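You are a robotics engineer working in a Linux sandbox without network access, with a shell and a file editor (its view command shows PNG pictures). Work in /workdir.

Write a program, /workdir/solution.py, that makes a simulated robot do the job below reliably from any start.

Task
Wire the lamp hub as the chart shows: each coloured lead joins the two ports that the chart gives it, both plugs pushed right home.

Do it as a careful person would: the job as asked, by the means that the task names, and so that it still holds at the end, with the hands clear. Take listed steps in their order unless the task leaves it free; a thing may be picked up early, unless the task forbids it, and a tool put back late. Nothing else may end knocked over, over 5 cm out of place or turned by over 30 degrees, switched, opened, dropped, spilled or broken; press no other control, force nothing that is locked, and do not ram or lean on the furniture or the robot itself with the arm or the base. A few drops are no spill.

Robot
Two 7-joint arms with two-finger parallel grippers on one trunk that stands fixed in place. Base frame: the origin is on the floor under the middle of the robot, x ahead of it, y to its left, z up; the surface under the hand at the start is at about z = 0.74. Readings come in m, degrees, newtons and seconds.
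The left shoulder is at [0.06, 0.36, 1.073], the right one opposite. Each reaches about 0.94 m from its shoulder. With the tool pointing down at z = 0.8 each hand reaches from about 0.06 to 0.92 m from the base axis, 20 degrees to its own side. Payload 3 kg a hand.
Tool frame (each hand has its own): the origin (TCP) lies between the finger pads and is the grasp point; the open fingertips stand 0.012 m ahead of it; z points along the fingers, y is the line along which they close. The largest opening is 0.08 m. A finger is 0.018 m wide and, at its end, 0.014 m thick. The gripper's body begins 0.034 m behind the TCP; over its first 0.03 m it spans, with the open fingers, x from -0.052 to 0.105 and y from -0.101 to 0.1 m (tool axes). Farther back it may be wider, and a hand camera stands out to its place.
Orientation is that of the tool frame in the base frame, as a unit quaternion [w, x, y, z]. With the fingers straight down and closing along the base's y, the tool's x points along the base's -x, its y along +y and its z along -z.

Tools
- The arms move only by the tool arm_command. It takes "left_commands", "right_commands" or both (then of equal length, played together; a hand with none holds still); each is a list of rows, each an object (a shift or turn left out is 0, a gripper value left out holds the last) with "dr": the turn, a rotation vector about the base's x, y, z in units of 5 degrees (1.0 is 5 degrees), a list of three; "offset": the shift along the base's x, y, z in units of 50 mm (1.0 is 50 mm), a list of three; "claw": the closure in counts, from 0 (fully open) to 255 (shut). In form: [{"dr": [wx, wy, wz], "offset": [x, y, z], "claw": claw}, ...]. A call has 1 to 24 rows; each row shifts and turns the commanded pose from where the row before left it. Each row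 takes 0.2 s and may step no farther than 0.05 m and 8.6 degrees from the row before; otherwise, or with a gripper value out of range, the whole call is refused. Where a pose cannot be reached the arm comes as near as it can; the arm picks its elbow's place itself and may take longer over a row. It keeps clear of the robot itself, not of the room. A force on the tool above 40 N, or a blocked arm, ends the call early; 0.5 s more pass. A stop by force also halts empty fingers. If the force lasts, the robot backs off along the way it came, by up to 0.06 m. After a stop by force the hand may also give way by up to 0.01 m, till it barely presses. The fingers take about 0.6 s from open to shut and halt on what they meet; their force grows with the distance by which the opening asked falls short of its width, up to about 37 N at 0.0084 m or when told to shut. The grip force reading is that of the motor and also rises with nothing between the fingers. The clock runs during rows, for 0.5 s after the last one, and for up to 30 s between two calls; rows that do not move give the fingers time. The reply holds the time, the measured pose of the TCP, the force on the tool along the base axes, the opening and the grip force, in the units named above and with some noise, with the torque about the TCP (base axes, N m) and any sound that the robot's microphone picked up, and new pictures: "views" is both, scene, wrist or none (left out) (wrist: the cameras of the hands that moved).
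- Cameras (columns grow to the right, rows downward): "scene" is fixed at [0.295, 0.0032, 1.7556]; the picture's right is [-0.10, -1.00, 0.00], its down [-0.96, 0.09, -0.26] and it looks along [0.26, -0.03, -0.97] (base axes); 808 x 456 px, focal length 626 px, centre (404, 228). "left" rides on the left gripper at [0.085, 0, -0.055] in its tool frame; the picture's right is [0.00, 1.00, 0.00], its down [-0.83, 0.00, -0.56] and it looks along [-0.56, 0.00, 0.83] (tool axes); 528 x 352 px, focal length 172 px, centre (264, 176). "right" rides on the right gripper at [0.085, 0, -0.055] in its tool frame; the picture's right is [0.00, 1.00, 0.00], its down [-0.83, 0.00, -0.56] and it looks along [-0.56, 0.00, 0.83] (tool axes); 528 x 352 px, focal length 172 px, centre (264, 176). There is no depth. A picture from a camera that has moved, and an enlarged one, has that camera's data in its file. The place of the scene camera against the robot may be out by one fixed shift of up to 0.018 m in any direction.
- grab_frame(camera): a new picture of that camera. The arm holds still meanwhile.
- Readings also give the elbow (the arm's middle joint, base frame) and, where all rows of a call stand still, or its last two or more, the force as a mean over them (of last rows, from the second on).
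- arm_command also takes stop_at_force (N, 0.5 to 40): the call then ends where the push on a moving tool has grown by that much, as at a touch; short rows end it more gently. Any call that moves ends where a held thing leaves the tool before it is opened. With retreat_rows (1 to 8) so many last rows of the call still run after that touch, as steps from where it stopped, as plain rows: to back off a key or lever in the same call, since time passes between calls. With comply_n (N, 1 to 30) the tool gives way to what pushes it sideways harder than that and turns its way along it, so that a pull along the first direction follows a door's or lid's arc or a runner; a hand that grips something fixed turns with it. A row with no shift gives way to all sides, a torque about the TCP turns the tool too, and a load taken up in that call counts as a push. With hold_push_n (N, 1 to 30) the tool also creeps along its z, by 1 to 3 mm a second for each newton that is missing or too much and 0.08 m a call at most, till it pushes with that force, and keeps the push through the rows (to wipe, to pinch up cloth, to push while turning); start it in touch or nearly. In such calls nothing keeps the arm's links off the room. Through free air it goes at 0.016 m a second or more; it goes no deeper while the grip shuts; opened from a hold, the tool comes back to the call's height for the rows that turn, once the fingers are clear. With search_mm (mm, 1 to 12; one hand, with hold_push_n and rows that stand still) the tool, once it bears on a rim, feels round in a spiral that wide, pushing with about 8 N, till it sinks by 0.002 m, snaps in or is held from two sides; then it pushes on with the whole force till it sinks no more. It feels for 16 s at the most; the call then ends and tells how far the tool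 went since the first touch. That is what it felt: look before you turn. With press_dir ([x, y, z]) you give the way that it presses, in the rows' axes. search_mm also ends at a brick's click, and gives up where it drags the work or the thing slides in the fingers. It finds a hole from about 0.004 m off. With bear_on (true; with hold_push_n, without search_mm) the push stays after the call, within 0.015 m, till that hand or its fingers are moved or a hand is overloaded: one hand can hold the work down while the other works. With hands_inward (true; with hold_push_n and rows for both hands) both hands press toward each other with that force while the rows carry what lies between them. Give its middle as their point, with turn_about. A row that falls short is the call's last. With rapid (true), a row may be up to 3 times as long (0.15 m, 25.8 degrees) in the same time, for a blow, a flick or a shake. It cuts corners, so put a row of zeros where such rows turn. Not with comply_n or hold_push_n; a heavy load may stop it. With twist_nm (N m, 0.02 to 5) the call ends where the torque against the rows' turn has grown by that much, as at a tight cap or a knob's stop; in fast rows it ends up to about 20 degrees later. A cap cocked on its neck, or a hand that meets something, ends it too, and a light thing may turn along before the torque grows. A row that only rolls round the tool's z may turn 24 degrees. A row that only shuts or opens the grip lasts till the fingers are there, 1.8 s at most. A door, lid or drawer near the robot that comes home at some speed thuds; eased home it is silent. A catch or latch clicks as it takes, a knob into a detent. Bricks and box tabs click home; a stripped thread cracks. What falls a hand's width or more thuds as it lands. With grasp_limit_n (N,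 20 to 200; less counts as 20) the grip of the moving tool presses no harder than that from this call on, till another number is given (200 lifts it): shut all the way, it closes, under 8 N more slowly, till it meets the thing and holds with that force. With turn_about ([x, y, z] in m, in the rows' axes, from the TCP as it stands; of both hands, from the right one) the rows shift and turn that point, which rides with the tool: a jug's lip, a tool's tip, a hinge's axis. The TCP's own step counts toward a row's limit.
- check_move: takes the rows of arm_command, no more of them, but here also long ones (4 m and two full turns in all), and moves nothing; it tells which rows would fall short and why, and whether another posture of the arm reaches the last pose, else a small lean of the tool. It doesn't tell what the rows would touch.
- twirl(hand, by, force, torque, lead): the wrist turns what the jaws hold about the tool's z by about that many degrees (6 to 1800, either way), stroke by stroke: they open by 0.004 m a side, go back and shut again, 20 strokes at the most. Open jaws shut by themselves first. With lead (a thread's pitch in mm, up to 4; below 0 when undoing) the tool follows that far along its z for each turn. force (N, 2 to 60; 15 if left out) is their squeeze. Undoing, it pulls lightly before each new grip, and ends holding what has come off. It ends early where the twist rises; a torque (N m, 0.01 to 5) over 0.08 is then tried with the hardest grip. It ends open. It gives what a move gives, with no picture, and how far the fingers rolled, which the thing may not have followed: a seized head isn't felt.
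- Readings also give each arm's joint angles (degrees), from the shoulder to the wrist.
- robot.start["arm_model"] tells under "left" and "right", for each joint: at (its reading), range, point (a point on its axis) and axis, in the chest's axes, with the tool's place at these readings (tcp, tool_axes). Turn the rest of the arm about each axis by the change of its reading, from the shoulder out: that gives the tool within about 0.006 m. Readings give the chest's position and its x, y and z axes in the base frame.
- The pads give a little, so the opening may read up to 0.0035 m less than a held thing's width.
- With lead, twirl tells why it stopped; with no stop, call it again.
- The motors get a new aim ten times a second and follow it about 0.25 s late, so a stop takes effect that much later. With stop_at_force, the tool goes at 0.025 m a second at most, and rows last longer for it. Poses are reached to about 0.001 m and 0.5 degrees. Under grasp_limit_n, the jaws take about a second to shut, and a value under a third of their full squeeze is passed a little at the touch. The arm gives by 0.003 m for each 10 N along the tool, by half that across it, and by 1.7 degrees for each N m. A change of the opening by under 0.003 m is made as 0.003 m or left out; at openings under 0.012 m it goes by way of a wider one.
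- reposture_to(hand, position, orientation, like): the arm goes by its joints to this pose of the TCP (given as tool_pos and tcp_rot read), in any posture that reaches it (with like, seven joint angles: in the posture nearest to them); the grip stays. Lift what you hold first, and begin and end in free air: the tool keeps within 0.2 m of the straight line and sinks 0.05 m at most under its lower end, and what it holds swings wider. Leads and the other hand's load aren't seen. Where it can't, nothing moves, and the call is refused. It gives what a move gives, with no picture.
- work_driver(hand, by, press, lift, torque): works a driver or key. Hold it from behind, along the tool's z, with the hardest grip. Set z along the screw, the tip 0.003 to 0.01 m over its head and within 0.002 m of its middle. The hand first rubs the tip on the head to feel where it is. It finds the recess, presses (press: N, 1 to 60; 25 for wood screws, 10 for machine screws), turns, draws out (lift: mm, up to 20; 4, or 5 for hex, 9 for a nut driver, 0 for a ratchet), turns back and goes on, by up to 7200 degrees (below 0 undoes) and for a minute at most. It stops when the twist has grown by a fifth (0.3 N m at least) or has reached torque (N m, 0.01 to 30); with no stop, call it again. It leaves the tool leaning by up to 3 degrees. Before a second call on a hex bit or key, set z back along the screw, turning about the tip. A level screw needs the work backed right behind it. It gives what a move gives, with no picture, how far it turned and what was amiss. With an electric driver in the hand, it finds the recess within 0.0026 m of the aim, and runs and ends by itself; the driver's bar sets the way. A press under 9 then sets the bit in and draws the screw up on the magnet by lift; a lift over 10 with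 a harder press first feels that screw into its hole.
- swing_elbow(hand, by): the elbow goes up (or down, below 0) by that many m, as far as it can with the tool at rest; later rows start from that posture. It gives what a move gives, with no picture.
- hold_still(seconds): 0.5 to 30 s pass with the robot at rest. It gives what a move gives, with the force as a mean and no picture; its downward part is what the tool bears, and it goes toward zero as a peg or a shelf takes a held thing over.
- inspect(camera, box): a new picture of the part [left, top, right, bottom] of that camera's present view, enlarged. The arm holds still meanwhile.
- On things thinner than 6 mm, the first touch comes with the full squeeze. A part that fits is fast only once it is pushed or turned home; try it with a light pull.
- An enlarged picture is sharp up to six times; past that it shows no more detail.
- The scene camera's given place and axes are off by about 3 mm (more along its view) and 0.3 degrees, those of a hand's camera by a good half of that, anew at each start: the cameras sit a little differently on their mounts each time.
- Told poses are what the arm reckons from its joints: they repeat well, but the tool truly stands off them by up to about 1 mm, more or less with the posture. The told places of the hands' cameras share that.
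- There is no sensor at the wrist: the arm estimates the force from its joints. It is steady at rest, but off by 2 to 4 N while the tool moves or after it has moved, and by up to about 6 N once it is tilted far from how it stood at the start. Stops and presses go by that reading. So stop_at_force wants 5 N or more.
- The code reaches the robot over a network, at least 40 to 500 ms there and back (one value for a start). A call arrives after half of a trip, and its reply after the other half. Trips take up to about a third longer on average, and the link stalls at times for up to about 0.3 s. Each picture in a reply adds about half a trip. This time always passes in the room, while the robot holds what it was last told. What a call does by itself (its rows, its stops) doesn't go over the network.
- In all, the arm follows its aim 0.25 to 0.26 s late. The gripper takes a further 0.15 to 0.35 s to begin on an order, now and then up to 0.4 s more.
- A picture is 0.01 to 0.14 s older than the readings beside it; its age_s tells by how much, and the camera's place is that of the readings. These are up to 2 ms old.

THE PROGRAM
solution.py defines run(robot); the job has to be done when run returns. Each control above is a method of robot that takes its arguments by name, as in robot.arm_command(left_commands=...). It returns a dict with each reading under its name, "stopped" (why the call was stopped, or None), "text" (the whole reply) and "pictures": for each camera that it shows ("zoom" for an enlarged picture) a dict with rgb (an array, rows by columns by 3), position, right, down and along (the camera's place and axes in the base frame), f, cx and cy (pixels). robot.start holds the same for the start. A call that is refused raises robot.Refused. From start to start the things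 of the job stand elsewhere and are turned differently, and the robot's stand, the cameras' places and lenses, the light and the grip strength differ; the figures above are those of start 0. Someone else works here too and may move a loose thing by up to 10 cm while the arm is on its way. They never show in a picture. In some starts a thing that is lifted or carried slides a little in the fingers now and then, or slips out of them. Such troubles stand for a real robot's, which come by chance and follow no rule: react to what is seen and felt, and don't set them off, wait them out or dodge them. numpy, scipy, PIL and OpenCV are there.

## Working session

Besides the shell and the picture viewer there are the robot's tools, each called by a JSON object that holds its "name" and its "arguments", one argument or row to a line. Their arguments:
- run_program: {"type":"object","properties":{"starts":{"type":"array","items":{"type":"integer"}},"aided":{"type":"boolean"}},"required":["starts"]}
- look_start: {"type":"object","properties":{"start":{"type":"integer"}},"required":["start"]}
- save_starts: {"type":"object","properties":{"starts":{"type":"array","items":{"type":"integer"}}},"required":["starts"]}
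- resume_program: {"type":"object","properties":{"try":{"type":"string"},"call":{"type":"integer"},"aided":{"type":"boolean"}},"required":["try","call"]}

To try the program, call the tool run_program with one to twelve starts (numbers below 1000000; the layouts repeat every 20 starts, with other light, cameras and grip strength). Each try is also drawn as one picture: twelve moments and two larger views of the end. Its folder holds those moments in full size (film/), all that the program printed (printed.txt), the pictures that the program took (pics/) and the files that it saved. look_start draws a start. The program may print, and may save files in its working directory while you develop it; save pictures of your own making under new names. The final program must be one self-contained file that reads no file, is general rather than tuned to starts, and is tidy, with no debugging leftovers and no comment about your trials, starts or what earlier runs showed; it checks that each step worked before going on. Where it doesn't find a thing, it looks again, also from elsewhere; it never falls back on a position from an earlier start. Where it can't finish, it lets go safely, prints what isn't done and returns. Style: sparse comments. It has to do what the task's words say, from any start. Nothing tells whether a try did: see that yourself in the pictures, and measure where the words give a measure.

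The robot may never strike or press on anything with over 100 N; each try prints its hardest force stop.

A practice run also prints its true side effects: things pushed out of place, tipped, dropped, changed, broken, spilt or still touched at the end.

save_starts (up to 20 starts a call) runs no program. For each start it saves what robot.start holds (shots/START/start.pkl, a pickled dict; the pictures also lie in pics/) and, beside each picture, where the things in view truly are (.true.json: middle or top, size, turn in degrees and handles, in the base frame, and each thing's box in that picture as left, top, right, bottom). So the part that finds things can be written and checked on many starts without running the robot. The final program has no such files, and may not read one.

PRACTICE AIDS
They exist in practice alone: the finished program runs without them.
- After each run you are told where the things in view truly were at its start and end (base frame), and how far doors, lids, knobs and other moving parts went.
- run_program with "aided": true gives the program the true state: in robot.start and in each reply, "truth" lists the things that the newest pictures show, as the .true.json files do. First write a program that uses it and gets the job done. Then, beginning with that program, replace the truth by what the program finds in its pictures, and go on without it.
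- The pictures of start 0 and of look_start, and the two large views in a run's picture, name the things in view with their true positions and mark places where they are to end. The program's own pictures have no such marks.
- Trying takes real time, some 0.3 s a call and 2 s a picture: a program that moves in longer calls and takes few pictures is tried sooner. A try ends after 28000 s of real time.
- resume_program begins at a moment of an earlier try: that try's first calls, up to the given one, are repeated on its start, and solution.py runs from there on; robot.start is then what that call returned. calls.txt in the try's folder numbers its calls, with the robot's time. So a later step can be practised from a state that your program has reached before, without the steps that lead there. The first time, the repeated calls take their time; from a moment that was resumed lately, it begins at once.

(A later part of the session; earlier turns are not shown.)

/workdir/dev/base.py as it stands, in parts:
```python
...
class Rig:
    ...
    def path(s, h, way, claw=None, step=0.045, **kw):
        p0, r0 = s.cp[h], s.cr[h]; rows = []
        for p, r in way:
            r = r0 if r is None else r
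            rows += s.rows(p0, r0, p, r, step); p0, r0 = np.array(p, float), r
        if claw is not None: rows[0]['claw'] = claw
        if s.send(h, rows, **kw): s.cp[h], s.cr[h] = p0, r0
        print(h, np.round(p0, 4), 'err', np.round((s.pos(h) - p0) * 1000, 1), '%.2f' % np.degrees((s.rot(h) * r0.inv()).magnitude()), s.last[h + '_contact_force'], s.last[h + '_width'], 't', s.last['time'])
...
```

{"name": "run_program", "arguments": {
  "starts": [240,241,244,247,248,249,253,255,256,257,269,270]
}}

```text
start 240: the program ran to its end; ended at 1487 s after 880 calls; force stops 0; side effects: none; picture: runs/025_start240/film.png
truly, at the start (base frame, m): yellow lead middle [0.444, -0.178, 0.752]; yellow jack plug middle [0.57, -0.152, 0.755], turned -89.0 degrees; yellow jack plug middle [0.571, -0.2, 0.755], turned -89.0 degrees; blue lead middle [0.438, 0.262, 0.752]; blue jack plug middle [0.563, 0.288, 0.755], turned -89.0 degrees; blue jack plug middle [0.564, 0.24, 0.755], turned -89.0 degrees; purple lead middle [0.448, -0.398, 0.752]; purple jack plug middle [0.574, -0.372, 0.755], turned -89.0 degrees; purple jack plug middle [0.574, -0.42, 0.755], turned -89.0 degrees; green lead middle [0.441, 0.042, 0.752]; green jack plug middle [0.567, 0.068, 0.755], turned -89.0 degrees; green jack plug middle [0.568, 0.02, 0.755], turned -89.0 degrees; orange lead middle [0.439, 0.152, 0.752]; orange jack plug middle [0.565, 0.178, 0.755], turned -89.0 degrees; orange jack plug middle [0.566, 0.13, 0.755], turned -89.0 degrees; white lead middle [0.446, -0.288, 0.752]
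truly, at the end (base frame, m): yellow lead middle [0.51, 0.135, 0.774]; yellow jack plug middle [0.619, 0.195, 0.786], turned 91.0 degrees; yellow jack plug middle [0.622, 0.085, 0.786], turned -90.0 degrees; blue lead middle [0.546, -0.089, 0.78]; blue jack plug middle [0.621, 0.044, 0.786], turned -89.0 degrees; blue jack plug middle [0.625, -0.225, 0.786], turned 90.0 degrees; purple lead middle [0.536, 0.125, 0.784]; purple jack plug middle [0.622, 0.005, 0.786], turned 90.0 degrees; purple jack plug middle [0.619, 0.235, 0.786], turned 91.0 degrees; green lead middle [0.526, -0.148, 0.778]; green jack plug middle [0.626, -0.265, 0.786], turned -90.0 degrees; green jack plug middle [0.622, -0.036, 0.786], turned -88.0 degrees; orange lead middle [0.516, 0.048, 0.778]; orange jack plug middle [0.623, -0.075, 0.786], turned -90.0 degrees; orange jack plug middle [0.62, 0.154, 0.786], turned 91.0 degrees; white lead middle [0.517, -0.245, 0.767]
All leads are wired as the chart shows.

start 241: the program ran to its end; ended at 1533 s after 921 calls; force stops 1, the hardest at 40 N; side effects: none; picture: runs/025_start241/film.png
truly, at the start (base frame, m): yellow lead middle [0.49, -0.093, 0.752]; yellow jack plug middle [0.616, -0.07, 0.755], turned -90.0 degrees; yellow jack plug middle [0.616, -0.118, 0.755], turned -90.0 degrees; blue lead middle [0.493, 0.347, 0.752]; blue jack plug middle [0.619, 0.37, 0.755], turned -90.0 degrees; blue jack plug middle [0.619, 0.322, 0.755], turned -90.0 degrees; purple lead middle [0.488, -0.313, 0.752]; purple jack plug middle [0.615, -0.29, 0.755], turned -90.0 degrees; purple jack plug middle [0.614, -0.338, 0.755], turned -90.0 degrees; green lead middle [0.492, 0.127, 0.752]; green jack plug middle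 [0.618, 0.15, 0.755], turned -90.0 degrees; green jack plug middle [0.617, 0.102, 0.755], turned -90.0 degrees; orange lead middle [0.492, 0.237, 0.752]; orange jack plug middle [0.618, 0.26, 0.755], turned -90.0 degrees; orange jack plug middle [0.618, 0.212, 0.755], turned -90.0 degrees; white lead middle [0.489, -0.203, 0.752]
truly, at the end (base frame, m): yellow lead middle [0.56, 0.213, 0.777]; yellow jack plug middle [0.672, 0.276, 0.786], turned 90.0 degrees; yellow jack plug middle [0.671, 0.166, 0.786], turned -91.0 degrees; blue lead middle [0.601, -0.01, 0.784]; blue jack plug middle [0.671, 0.126, 0.786], turned -90.0 degrees; blue jack plug middle [0.669, -0.144, 0.786], turned 89.0 degrees; purple lead middle [0.582, 0.195, 0.791]; purple jack plug middle [0.67, 0.086, 0.786], turned 89.0 degrees; purple jack plug middle [0.673, 0.316, 0.786], turned 90.0 degrees; green lead middle [0.572, -0.064, 0.778]; green jack plug middle [0.669, -0.184, 0.786], turned -91.0 degrees; green jack plug middle [0.671, 0.046, 0.786], turned -90.0 degrees; orange lead middle [0.573, 0.136, 0.781]; orange jack plug middle [0.671, 0.006, 0.786], turned -91.0 degrees; orange jack plug middle [0.672, 0.236, 0.786], turned 90.0 degrees; white lead middle [0.56, -0.162, 0.767]
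All leads are wired as the chart shows.

start 244: the program ran to its end; ended at 1487 s after 898 calls; force stops 1, the hardest at 40 N; side effects: none; picture: runs/025_start244/film.png
truly, at the start (base frame, m): yellow lead middle [0.444, -0.035, 0.752]; yellow jack plug middle [0.57, -0.01, 0.755], turned -90.0 degrees; yellow jack plug middle [0.57, -0.058, 0.755], turned -90.0 degrees; blue lead middle [0.442, 0.405, 0.752]; blue jack plug middle [0.568, 0.43, 0.755], turned -90.0 degrees; blue jack plug middle [0.568, 0.382, 0.755], turned -90.0 degrees; purple lead middle [0.445, -0.255, 0.752]; purple jack plug middle [0.571, -0.23, 0.755], turned -90.0 degrees; purple jack plug middle [0.572, -0.278, 0.755], turned -90.0 degrees; green lead middle [0.443, 0.185, 0.752]; green jack plug middle [0.569, 0.21, 0.755], turned -90.0 degrees; green jack plug middle [0.569, 0.162, 0.755], turned -90.0 degrees; orange lead middle [0.442, 0.295, 0.752]; orange jack plug middle [0.568, 0.32, 0.755], turned -90.0 degrees; orange jack plug middle [0.569, 0.272, 0.755], turned -90.0 degrees; white lead middle [0.445, -0.145, 0.752]
truly, at the end (base frame, m): yellow lead middle [0.511, 0.269, 0.769]; yellow jack plug middle [0.621, 0.336, 0.786], turned 91.0 degrees; yellow jack plug middle [0.621, 0.226, 0.786], turned -90.0 degrees; blue lead middle [0.553, 0.049, 0.785]; blue jack plug middle [0.622, 0.186, 0.786], turned -89.0 degrees; blue jack plug middle [0.623, -0.084, 0.786], turned 90.0 degrees; purple lead middle [0.538, 0.267, 0.782]; purple jack plug middle [0.622, 0.146, 0.786], turned 90.0 degrees; purple jack plug middle [0.621, 0.376, 0.786], turned 92.0 degrees; green lead middle [0.524, -0.005, 0.778]; green jack plug middle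 [0.623, -0.124, 0.786], turned -90.0 degrees; green jack plug middle [0.622, 0.106, 0.786], turned -89.0 degrees; orange lead middle [0.517, 0.19, 0.779]; orange jack plug middle [0.622, 0.066, 0.786], turned -90.0 degrees; orange jack plug middle [0.621, 0.296, 0.786], turned 90.0 degrees; white lead middle [0.515, -0.104, 0.766]
All leads are wired as the chart shows.

start 247: the program ran to its end; ended at 1735 s after 947 calls; force stops 1, the hardest at 40 N; side effects: none; picture: runs/025_start247/film.png
truly, at the start (base frame, m): yellow lead middle [0.498, -0.126, 0.752]; yellow jack plug middle [0.624, -0.102, 0.755], turned -90.0 degrees; yellow jack plug middle [0.625, -0.15, 0.755], turned -90.0 degrees; blue lead middle [0.496, 0.314, 0.752]; blue jack plug middle [0.623, 0.338, 0.755], turned -90.0 degrees; blue jack plug middle [0.623, 0.29, 0.755], turned -90.0 degrees; purple lead middle [0.499, -0.346, 0.752]; purple jack plug middle [0.625, -0.322, 0.755], turned -90.0 degrees; purple jack plug middle [0.625, -0.37, 0.755], turned -90.0 degrees; green lead middle [0.498, 0.094, 0.752]; green jack plug middle [0.623, 0.118, 0.755], turned -90.0 degrees; green jack plug middle [0.624, 0.07, 0.755], turned -90.0 degrees; orange lead middle [0.497, 0.204, 0.752]; orange jack plug middle [0.623, 0.228, 0.755], turned -90.0 degrees; orange jack plug middle [0.623, 0.18, 0.755], turned -90.0 degrees; white lead middle [0.499, -0.236, 0.752]
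truly, at the end (base frame, m): yellow lead middle [0.567, 0.178, 0.774]; yellow jack plug middle [0.677, 0.244, 0.786], turned 91.0 degrees; yellow jack plug middle [0.678, 0.134, 0.786], turned -90.0 degrees; blue lead middle [0.609, -0.043, 0.783]; blue jack plug middle [0.678, 0.094, 0.786], turned -89.0 degrees; blue jack plug middle [0.68, -0.175, 0.786], turned 90.0 degrees; purple lead middle [0.588, 0.162, 0.79]; purple jack plug middle [0.678, 0.054, 0.786], turned 90.0 degrees; purple jack plug middle [0.678, 0.284, 0.786], turned 90.0 degrees; green lead middle [0.579, -0.097, 0.779]; green jack plug middle [0.679, -0.215, 0.786], turned -91.0 degrees; green jack plug middle [0.678, 0.014, 0.786], turned -89.0 degrees; orange lead middle [0.579, 0.104, 0.78]; orange jack plug middle [0.678, -0.025, 0.786], turned -90.0 degrees; orange jack plug middle [0.678, 0.204, 0.786], turned 90.0 degrees; white lead middle [0.571, -0.195, 0.767]
All leads are wired as the chart shows.

start 248: the program ran to its end; ended at 1577 s after 929 calls; force stops 0; side effects: none; picture: runs/025_start248/film.png
truly, at the start (base frame, m): yellow lead middle [0.487, -0.097, 0.752]; yellow jack plug middle [0.614, -0.073, 0.755], turned -90.0 degrees; yellow jack plug middle [0.613, -0.121, 0.755], turned -90.0 degrees; blue lead middle [0.488, 0.343, 0.752]; blue jack plug middle [0.614, 0.367, 0.755], turned -90.0 degrees; blue jack plug middle [0.614, 0.319, 0.755], turned -90.0 degrees; purple lead middle [0.487, -0.317, 0.752]; purple jack plug middle [0.613, -0.293, 0.755], turned -90.0 degrees; purple jack plug middle [0.613, -0.341, 0.755], turned -90.0 degrees; green lead middle [0.488, 0.123, 0.752]; green jack plug middle [0.614, 0.147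, 0.755], turned -90.0 degrees; green jack plug middle [0.614, 0.099, 0.755], turned -90.0 degrees; orange lead middle [0.488, 0.233, 0.752]; orange jack plug middle [0.614, 0.257, 0.755], turned -90.0 degrees; orange jack plug middle [0.614, 0.209, 0.755], turned -90.0 degrees; white lead middle [0.487, -0.207, 0.752]
truly, at the end (base frame, m): yellow lead middle [0.558, 0.211, 0.773]; yellow jack plug middle [0.67, 0.272, 0.786], turned 90.0 degrees; yellow jack plug middle [0.669, 0.163, 0.786], turned -91.0 degrees; blue lead middle [0.599, -0.014, 0.785]; blue jack plug middle [0.669, 0.122, 0.786], turned -89.0 degrees; blue jack plug middle [0.668, -0.147, 0.786], turned 89.0 degrees; purple lead middle [0.587, 0.204, 0.784]; purple jack plug middle [0.668, 0.083, 0.786], turned 89.0 degrees; purple jack plug middle [0.67, 0.312, 0.786], turned 90.0 degrees; green lead middle [0.57, -0.068, 0.778]; green jack plug middle [0.667, -0.187, 0.786], turned -91.0 degrees; green jack plug middle [0.669, 0.042, 0.786], turned -89.0 degrees; orange lead middle [0.566, 0.128, 0.779]; orange jack plug middle [0.669, 0.003, 0.786], turned -91.0 degrees; orange jack plug middle [0.669, 0.232, 0.786], turned 90.0 degrees; white lead middle [0.559, -0.166, 0.766]
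All leads are wired as the chart shows.

start 249: the program ran to its end; ended at 1709 s after 934 calls; force stops 1, the hardest at 40 N; side effects: none; picture: runs/025_start249/film.png
truly, at the start (base frame, m): yellow lead middle [0.39, 0.004, 0.752]; yellow jack plug middle [0.516, 0.028, 0.755], turned -90.0 degrees; yellow jack plug middle [0.517, -0.02, 0.755], turned -90.0 degrees; blue lead middle [0.388, 0.444, 0.752]; blue jack plug middle [0.514, 0.468, 0.755], turned -90.0 degrees; blue jack plug middle [0.515, 0.42, 0.755], turned -90.0 degrees; purple lead middle [0.391, -0.216, 0.752]; purple jack plug middle [0.517, -0.192, 0.755], turned -90.0 degrees; purple jack plug middle [0.517, -0.24, 0.755], turned -90.0 degrees; green lead middle [0.39, 0.224, 0.752]; green jack plug middle [0.515, 0.248, 0.755], turned -90.0 degrees; green jack plug middle [0.516, 0.2, 0.755], turned -90.0 degrees; orange lead middle [0.389, 0.334, 0.752]; orange jack plug middle [0.515, 0.358, 0.755], turned -90.0 degrees; orange jack plug middle [0.515, 0.31, 0.755], turned -90.0 degrees; white lead middle [0.391, -0.106, 0.752]
truly, at the end (base frame, m): yellow lead middle [0.458, 0.314, 0.775]; yellow jack plug middle [0.57, 0.375, 0.786], turned 91.0 degrees; yellow jack plug middle [0.57, 0.266, 0.786], turned -90.0 degrees; blue lead middle [0.5, 0.089, 0.785]; blue jack plug middle [0.57, 0.225, 0.786], turned -89.0 degrees; blue jack plug middle [0.571, -0.044, 0.786], turned 90.0 degrees; purple lead middle [0.485, 0.302, 0.791]; purple jack plug middle [0.571, 0.186, 0.786], turned 90.0 degrees; purple jack plug middle [0.569, 0.415, 0.786], turned 91.0 degrees; green lead middle [0.472, 0.034, 0.778]; green jack plug middle [0.572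, -0.084, 0.786], turned -90.0 degrees; green jack plug middle [0.57, 0.145, 0.786], turned -89.0 degrees; orange lead middle [0.485, 0.241, 0.779]; orange jack plug middle [0.572, 0.106, 0.786], turned -90.0 degrees; orange jack plug middle [0.569, 0.335, 0.786], turned 90.0 degrees; white lead middle [0.463, -0.064, 0.766]
All leads are wired as the chart shows.

start 253: the program ran to its end; ended at 1516 s after 940 calls; force stops 0; side effects: none; picture: runs/025_start253/film.png
truly, at the start (base frame, m): yellow lead middle [0.438, -0.096, 0.752]; yellow jack plug middle [0.564, -0.074, 0.755], turned -91.0 degrees; yellow jack plug middle [0.563, -0.122, 0.755], turned -91.0 degrees; blue lead middle [0.444, 0.343, 0.752]; blue jack plug middle [0.57, 0.366, 0.755], turned -91.0 degrees; blue jack plug middle [0.569, 0.318, 0.755], turned -91.0 degrees; purple lead middle [0.435, -0.316, 0.752]; purple jack plug middle [0.561, -0.294, 0.755], turned -91.0 degrees; purple jack plug middle [0.56, -0.342, 0.755], turned -91.0 degrees; green lead middle [0.441, 0.123, 0.752]; green jack plug middle [0.567, 0.146, 0.755], turned -91.0 degrees; green jack plug middle [0.566, 0.098, 0.755], turned -91.0 degrees; orange lead middle [0.442, 0.234, 0.752]; orange jack plug middle [0.569, 0.256, 0.755], turned -91.0 degrees; orange jack plug middle [0.568, 0.208, 0.755], turned -91.0 degrees; white lead middle [0.436, -0.207, 0.752]
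truly, at the end (base frame, m): yellow lead middle [0.511, 0.213, 0.773]; yellow jack plug middle [0.623, 0.271, 0.786], turned 90.0 degrees; yellow jack plug middle [0.621, 0.161, 0.786], turned -91.0 degrees; blue lead middle [0.551, -0.014, 0.785]; blue jack plug middle [0.622, 0.121, 0.786], turned -90.0 degrees; blue jack plug middle [0.618, -0.149, 0.786], turned 89.0 degrees; purple lead middle [0.535, 0.199, 0.784]; purple jack plug middle [0.621, 0.081, 0.786], turned 89.0 degrees; purple jack plug middle [0.623, 0.311, 0.786], turned -92.0 degrees; green lead middle [0.523, -0.068, 0.776]; green jack plug middle [0.617, -0.189, 0.786], turned -92.0 degrees; green jack plug middle [0.62, 0.041, 0.786], turned -90.0 degrees; orange lead middle [0.525, 0.133, 0.783]; orange jack plug middle [0.619, 0.001, 0.786], turned -91.0 degrees; orange jack plug middle [0.623, 0.231, 0.786], turned 89.0 degrees; white lead middle [0.509, -0.166, 0.766]
All leads are wired as the chart shows.

start 255: the program ran to its end; ended at 1680 s after 938 calls; force stops 1, the hardest at 40 N; side effects: none; picture: runs/025_start255/film.png
truly, at the start (base frame, m): yellow lead middle [0.443, -0.011, 0.752]; yellow jack plug middle [0.569, 0.011, 0.755], turned -90.0 degrees; yellow jack plug middle [0.569, -0.036, 0.755], turned -90.0 degrees; blue lead middle [0.446, 0.428, 0.752]; blue jack plug middle [0.572, 0.451, 0.755], turned -90.0 degrees; blue jack plug middle [0.572, 0.404, 0.755], turned -90.0 degrees; purple lead middle [0.441, -0.231, 0.752]; purple jack plug middle [0.568, -0.209, 0.755], turned -90.0 degrees; purple jack plug middle [0.567, -0.256, 0.755], turned -90.0 degrees; green lead middle [0.445, 0.208, 0.752]; green jack plug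 middle [0.571, 0.231, 0.755], turned -90.0 degrees; green jack plug middle [0.57, 0.183, 0.755], turned -90.0 degrees; orange lead middle [0.445, 0.319, 0.752]; orange jack plug middle [0.571, 0.341, 0.755], turned -90.0 degrees; orange jack plug middle [0.571, 0.293, 0.755], turned -90.0 degrees; white lead middle [0.442, -0.122, 0.752]
truly, at the end (base frame, m): yellow lead middle [0.517, 0.303, 0.77]; yellow jack plug middle [0.625, 0.358, 0.786], turned 90.0 degrees; yellow jack plug middle [0.625, 0.249, 0.786], turned -91.0 degrees; blue lead middle [0.552, 0.073, 0.785]; blue jack plug middle [0.625, 0.208, 0.786], turned -89.0 degrees; blue jack plug middle [0.624, -0.061, 0.786], turned 89.0 degrees; purple lead middle [0.538, 0.29, 0.781]; purple jack plug middle [0.625, 0.169, 0.786], turned 89.0 degrees; purple jack plug middle [0.626, 0.398, 0.786], turned -89.0 degrees; green lead middle [0.54, 0.012, 0.771]; green jack plug middle [0.626, 0.128, 0.786], turned -89.0 degrees; green jack plug middle [0.624, -0.101, 0.786], turned -91.0 degrees; orange lead middle [0.517, 0.209, 0.776]; orange jack plug middle [0.625, 0.089, 0.786], turned -90.0 degrees; orange jack plug middle [0.625, 0.318, 0.786], turned 90.0 degrees; white lead middle [0.516, -0.081, 0.766]
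All leads are wired as the chart shows.

start 256: the program ran to its end; ended at 1964 s after 1011 calls; force stops 0; side effects: none; picture: runs/025_start256/film.png
truly, at the start (base frame, m): yellow lead middle [0.494, -0.075, 0.752]; yellow jack plug middle [0.621, -0.052, 0.755], turned -90.0 degrees; yellow jack plug middle [0.62, -0.1, 0.755], turned -90.0 degrees; blue lead middle [0.496, 0.365, 0.752]; blue jack plug middle [0.623, 0.388, 0.755], turned -90.0 degrees; blue jack plug middle [0.622, 0.34, 0.755], turned -90.0 degrees; purple lead middle [0.493, -0.295, 0.752]; purple jack plug middle [0.619, -0.272, 0.755], turned -90.0 degrees; purple jack plug middle [0.619, -0.32, 0.755], turned -90.0 degrees; green lead middle [0.495, 0.145, 0.752]; green jack plug middle [0.622, 0.168, 0.755], turned -90.0 degrees; green jack plug middle [0.621, 0.12, 0.755], turned -90.0 degrees; orange lead middle [0.496, 0.255, 0.752]; orange jack plug middle [0.622, 0.278, 0.755], turned -90.0 degrees; orange jack plug middle [0.622, 0.23, 0.755], turned -90.0 degrees; white lead middle [0.494, -0.185, 0.752]
truly, at the end (base frame, m): yellow lead middle [0.569, 0.241, 0.77]; yellow jack plug middle [0.68, 0.295, 0.786], turned 91.0 degrees; yellow jack plug middle [0.679, 0.185, 0.786], turned -91.0 degrees; blue lead middle [0.599, 0.016, 0.782]; blue jack plug middle [0.678, 0.145, 0.786], turned -90.0 degrees; blue jack plug middle [0.678, -0.125, 0.786], turned 89.0 degrees; purple lead middle [0.596, 0.215, 0.783]; purple jack plug middle [0.679, 0.105, 0.786], turned 89.0 degrees; purple jack plug middle [0.68, 0.335, 0.786], turned -91.0 degrees; green lead middle [0.582, -0.047, 0.778]; green jack plug middle [0.676, -0.165, 0.786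], turned -91.0 degrees; green jack plug middle [0.678, 0.064, 0.786], turned -90.0 degrees; orange lead middle [0.617, 0.141, 0.781]; orange jack plug middle [0.678, 0.025, 0.786], turned -91.0 degrees; orange jack plug middle [0.679, 0.254, 0.786], turned 87.0 degrees; white lead middle [0.569, -0.144, 0.766]
All leads are wired as the chart shows.

start 257: the program ran to its end; ended at 1589 s after 952 calls; force stops 0; side effects: none; picture: runs/025_start257/film.png
truly, at the start (base frame, m): yellow lead middle [0.495, -0.076, 0.752]; yellow jack plug middle [0.622, -0.053, 0.755], turned -91.0 degrees; yellow jack plug middle [0.621, -0.101, 0.755], turned -91.0 degrees; blue lead middle [0.499, 0.364, 0.752]; blue jack plug middle [0.626, 0.387, 0.755], turned -91.0 degrees; blue jack plug middle [0.625, 0.339, 0.755], turned -91.0 degrees; purple lead middle [0.493, -0.296, 0.752]; purple jack plug middle [0.62, -0.273, 0.755], turned -91.0 degrees; purple jack plug middle [0.619, -0.321, 0.755], turned -91.0 degrees; green lead middle [0.498, 0.144, 0.752]; green jack plug middle [0.624, 0.167, 0.755], turned -91.0 degrees; green jack plug middle [0.623, 0.119, 0.755], turned -91.0 degrees; orange lead middle [0.498, 0.254, 0.752]; orange jack plug middle [0.625, 0.277, 0.755], turned -91.0 degrees; orange jack plug middle [0.624, 0.229, 0.755], turned -91.0 degrees; white lead middle [0.495, -0.186, 0.752]
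truly, at the end (base frame, m): yellow lead middle [0.566, 0.232, 0.775]; yellow jack plug middle [0.679, 0.293, 0.786], turned 90.0 degrees; yellow jack plug middle [0.678, 0.183, 0.786], turned -91.0 degrees; blue lead middle [0.608, 0.007, 0.785]; blue jack plug middle [0.677, 0.142, 0.786], turned -90.0 degrees; blue jack plug middle [0.676, -0.127, 0.786], turned 89.0 degrees; purple lead middle [0.594, 0.218, 0.792]; purple jack plug middle [0.678, 0.103, 0.786], turned 89.0 degrees; purple jack plug middle [0.68, 0.333, 0.786], turned 91.0 degrees; green lead middle [0.579, -0.046, 0.776]; green jack plug middle [0.675, -0.167, 0.786], turned -91.0 degrees; green jack plug middle [0.677, 0.062, 0.786], turned -90.0 degrees; orange lead middle [0.592, 0.161, 0.779]; orange jack plug middle [0.677, 0.023, 0.786], turned -91.0 degrees; orange jack plug middle [0.679, 0.253, 0.786], turned 89.0 degrees; white lead middle [0.566, -0.143, 0.766]
All leads are wired as the chart shows.

start 269: the program ran to its end; ended at 1523 s after 962 calls; force stops 0; side effects: none; picture: runs/025_start269/film.png
truly, at the start (base frame, m): yellow lead middle [0.39, 0.004, 0.752]; yellow jack plug middle [0.516, 0.028, 0.755], turned -90.0 degrees; yellow jack plug middle [0.517, -0.02, 0.755], turned -90.0 degrees; blue lead middle [0.388, 0.444, 0.752]; blue jack plug middle [0.514, 0.468, 0.755], turned -90.0 degrees; blue jack plug middle [0.515, 0.42, 0.755], turned -90.0 degrees; purple lead middle [0.391, -0.216, 0.752]; purple jack plug middle [0.517, -0.192, 0.755], turned -90.0 degrees; purple jack plug middle [0.517, -0.24, 0.755], turned -90.0 degrees; green lead middle [0.39, 0.224, 0.752]; green jack plug middle [0.515, 0.248, 0.755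], turned -90.0 degrees; green jack plug middle [0.516, 0.2, 0.755], turned -90.0 degrees; orange lead middle [0.389, 0.334, 0.752]; orange jack plug middle [0.515, 0.358, 0.755], turned -90.0 degrees; orange jack plug middle [0.515, 0.31, 0.755], turned -90.0 degrees; white lead middle [0.391, -0.106, 0.752]
truly, at the end (base frame, m): yellow lead middle [0.458, 0.321, 0.772]; yellow jack plug middle [0.567, 0.375, 0.786], turned 91.0 degrees; yellow jack plug middle [0.569, 0.266, 0.786], turned -90.0 degrees; blue lead middle [0.497, 0.089, 0.784]; blue jack plug middle [0.569, 0.225, 0.786], turned -89.0 degrees; blue jack plug middle [0.569, -0.044, 0.786], turned 90.0 degrees; purple lead middle [0.481, 0.304, 0.787]; purple jack plug middle [0.568, 0.186, 0.786], turned 90.0 degrees; purple jack plug middle [0.567, 0.415, 0.786], turned 90.0 degrees; green lead middle [0.47, 0.034, 0.778]; green jack plug middle [0.569, -0.084, 0.786], turned -90.0 degrees; green jack plug middle [0.569, 0.145, 0.786], turned -89.0 degrees; orange lead middle [0.482, 0.243, 0.778]; orange jack plug middle [0.569, 0.106, 0.786], turned -91.0 degrees; orange jack plug middle [0.567, 0.335, 0.786], turned 89.0 degrees; white lead middle [0.461, -0.065, 0.766]
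All leads are wired as the chart shows.

start 270: the program ran to its end; ended at 1799 s after 964 calls; force stops 0; side effects: none; picture: runs/025_start270/film.png
truly, at the start (base frame, m): yellow lead middle [0.396, -0.177, 0.752]; yellow jack plug middle [0.523, -0.153, 0.755], turned -90.0 degrees; yellow jack plug middle [0.522, -0.201, 0.755], turned -90.0 degrees; blue lead middle [0.397, 0.263, 0.752]; blue jack plug middle [0.523, 0.287, 0.755], turned -90.0 degrees; blue jack plug middle [0.523, 0.239, 0.755], turned -90.0 degrees; purple lead middle [0.396, -0.397, 0.752]; purple jack plug middle [0.522, -0.373, 0.755], turned -90.0 degrees; purple jack plug middle [0.522, -0.421, 0.755], turned -90.0 degrees; green lead middle [0.397, 0.043, 0.752]; green jack plug middle [0.523, 0.067, 0.755], turned -90.0 degrees; green jack plug middle [0.523, 0.019, 0.755], turned -90.0 degrees; orange lead middle [0.397, 0.153, 0.752]; orange jack plug middle [0.523, 0.177, 0.755], turned -90.0 degrees; orange jack plug middle [0.523, 0.129, 0.755], turned -90.0 degrees; white lead middle [0.396, -0.287, 0.752]
truly, at the end (base frame, m): yellow lead middle [0.466, 0.133, 0.778]; yellow jack plug middle [0.578, 0.192, 0.786], turned 90.0 degrees; yellow jack plug middle [0.577, 0.082, 0.786], turned -91.0 degrees; blue lead middle [0.501, -0.091, 0.779]; blue jack plug middle [0.577, 0.042, 0.786], turned -89.0 degrees; blue jack plug middle [0.577, -0.227, 0.786], turned 89.0 degrees; purple lead middle [0.487, 0.111, 0.789]; purple jack plug middle [0.578, 0.002, 0.786], turned 90.0 degrees; purple jack plug middle [0.579, 0.232, 0.786], turned 90.0 degrees; green lead middle [0.48, -0.149, 0.778]; green jack plug middle [0.577, -0.267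, 0.786], turned -91.0 degrees; green jack plug middle [0.577, -0.038, 0.786], turned -89.0 degrees; orange lead middle [0.479, 0.052, 0.78]; orange jack plug middle [0.577, -0.077, 0.786], turned -91.0 degrees; orange jack plug middle [0.578, 0.152, 0.786], turned 90.0 degrees; white lead middle [0.468, -0.246, 0.767]
All leads are wired as the chart shows.
```

```bash
cd /workdir; cmp solution.py old/final_025.py && echo same; python - <<'EOF'
import glob,os
from PIL import Image, ImageDraw
runs=sorted(glob.glob('runs/025_start*'))
w,h=264,176
M=Image.new('RGB',(w*8,h*6))
for k,R in enumerate(runs):
    fs=sorted(glob.glob(R+'/pics/*_zoom.png'),key=lambda f:int(os.path.basename(f).split('_')[0]))[-14:]
    for j,p in enumerate((8,9,12,13)):
        im=Image.open(fs[p]).convert('RGB').resize((w,h)); ImageDraw.Draw(im).text((3,3),'%s port %d'%(R[-3:],p),fill=(255,255,0))
        M.paste(im,(((k%2)*4+j)*w,(k//2)*h))
M.save('v/a.png')
EOF
```

```text
same
```

View /workdir/v/a.png

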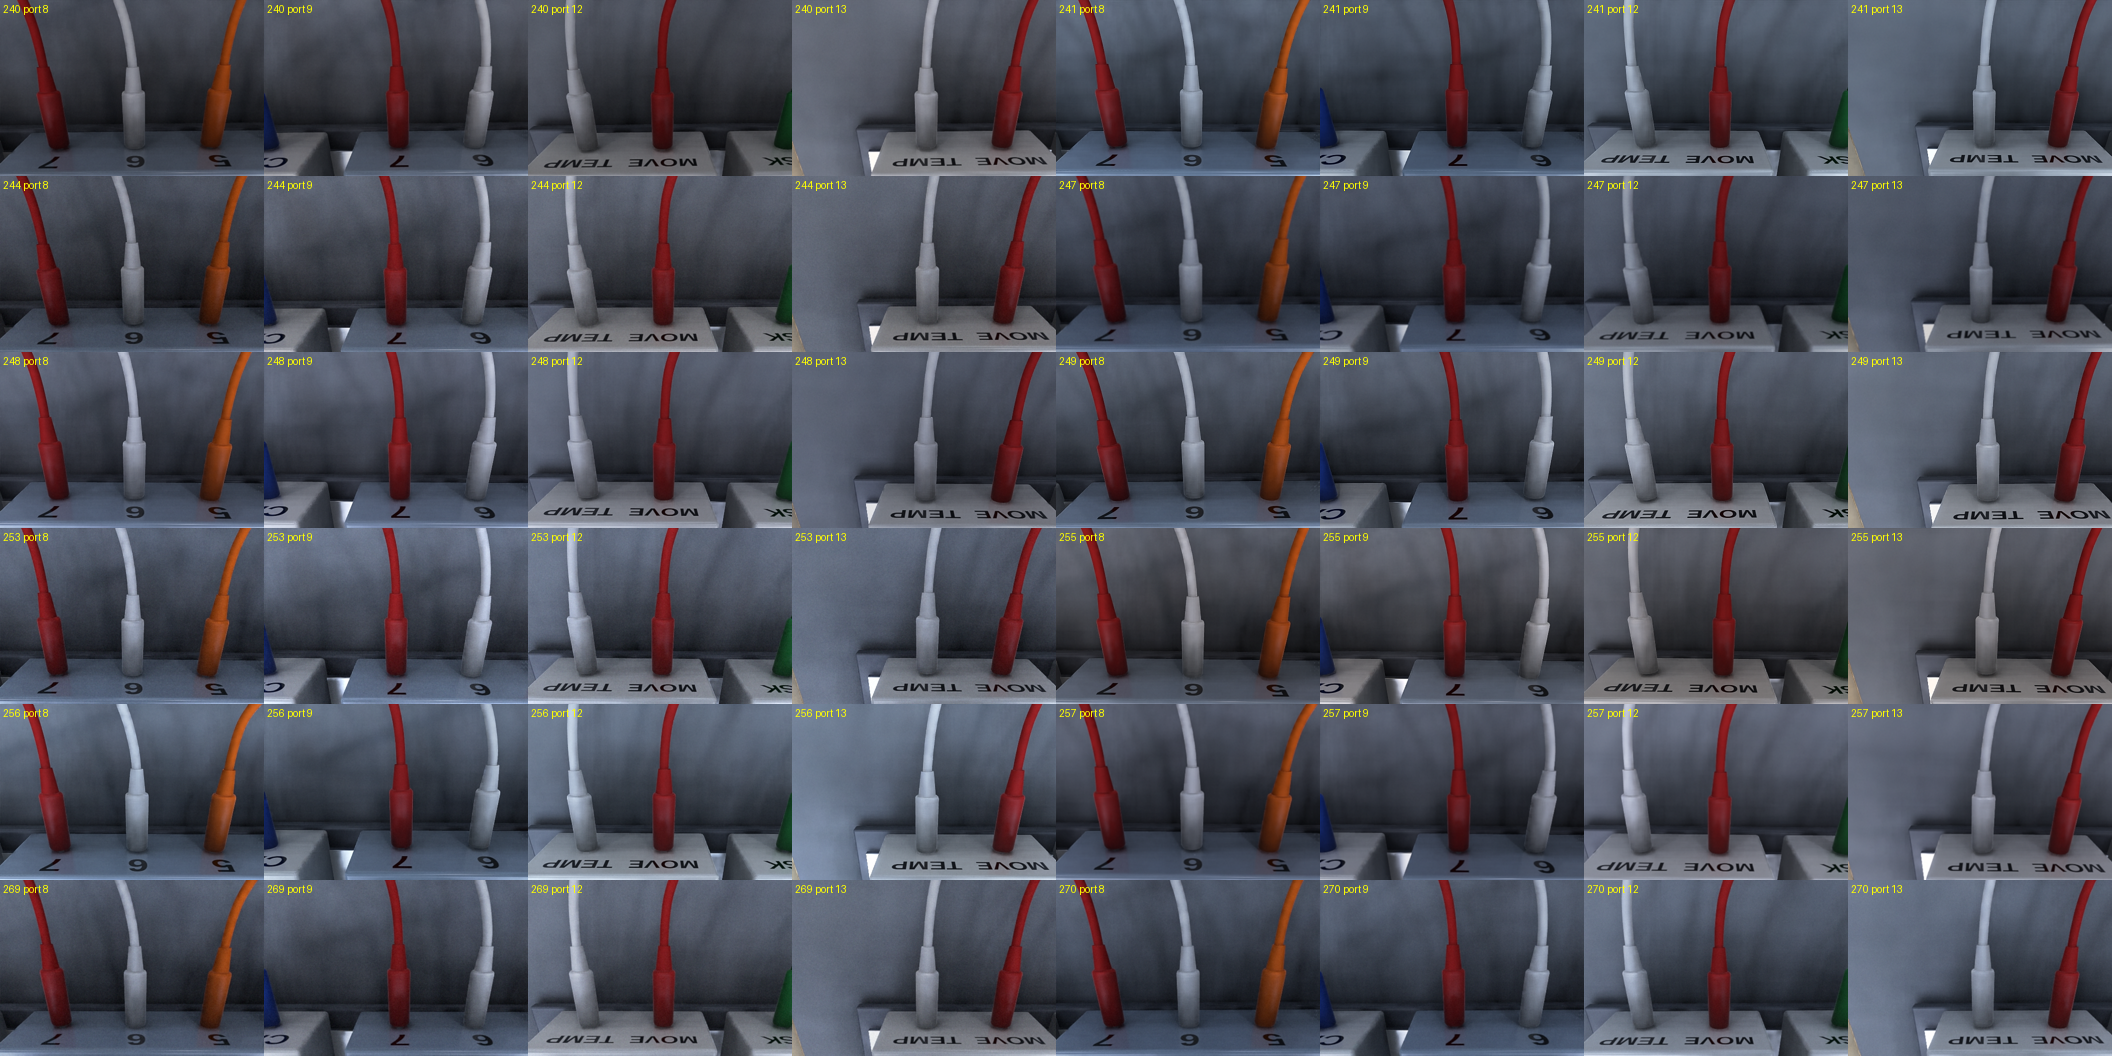

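View /workdir/runs/025_start256/film.png

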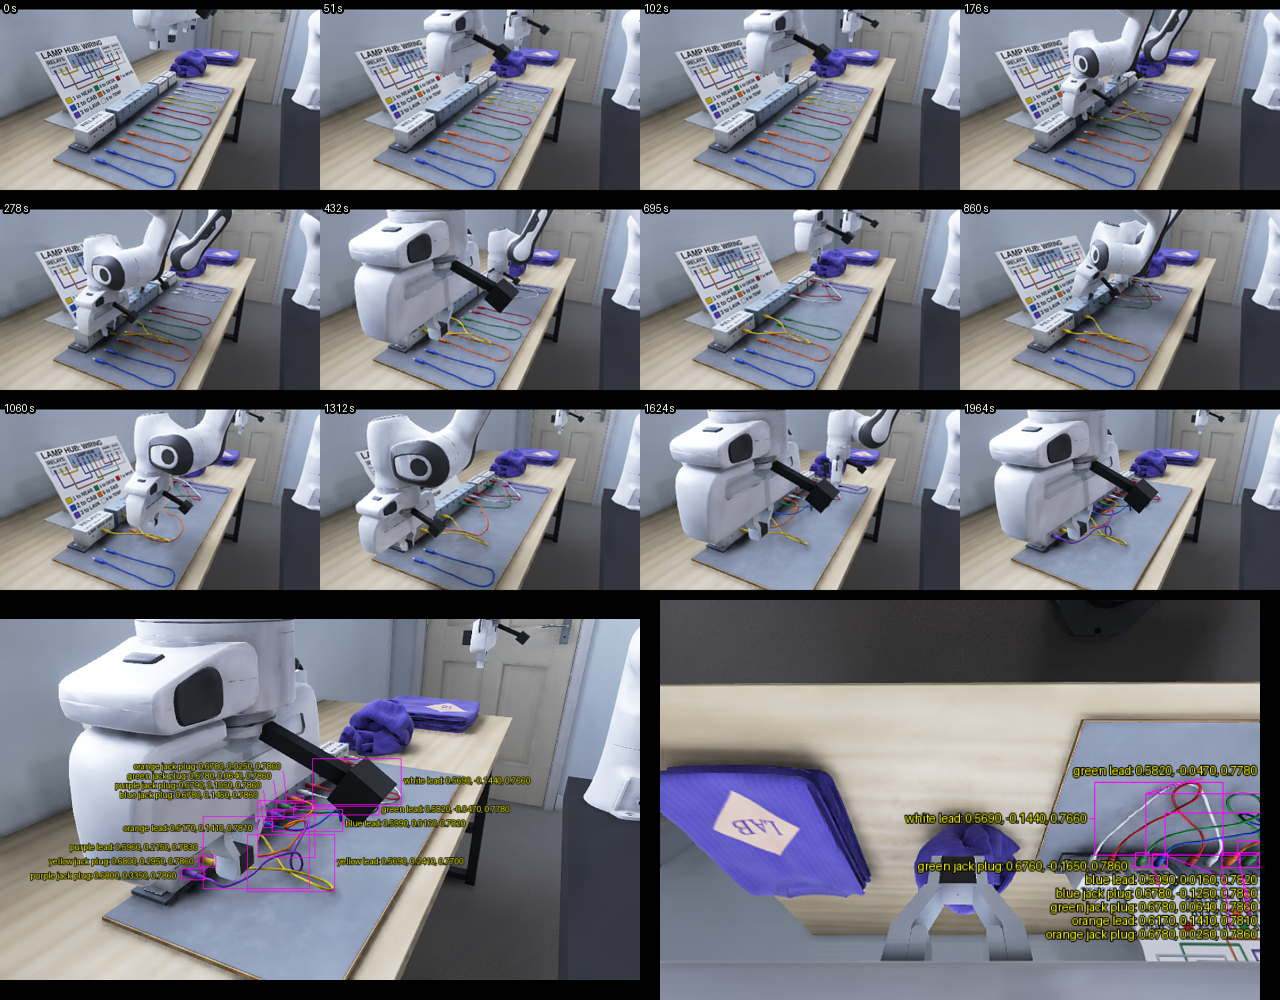

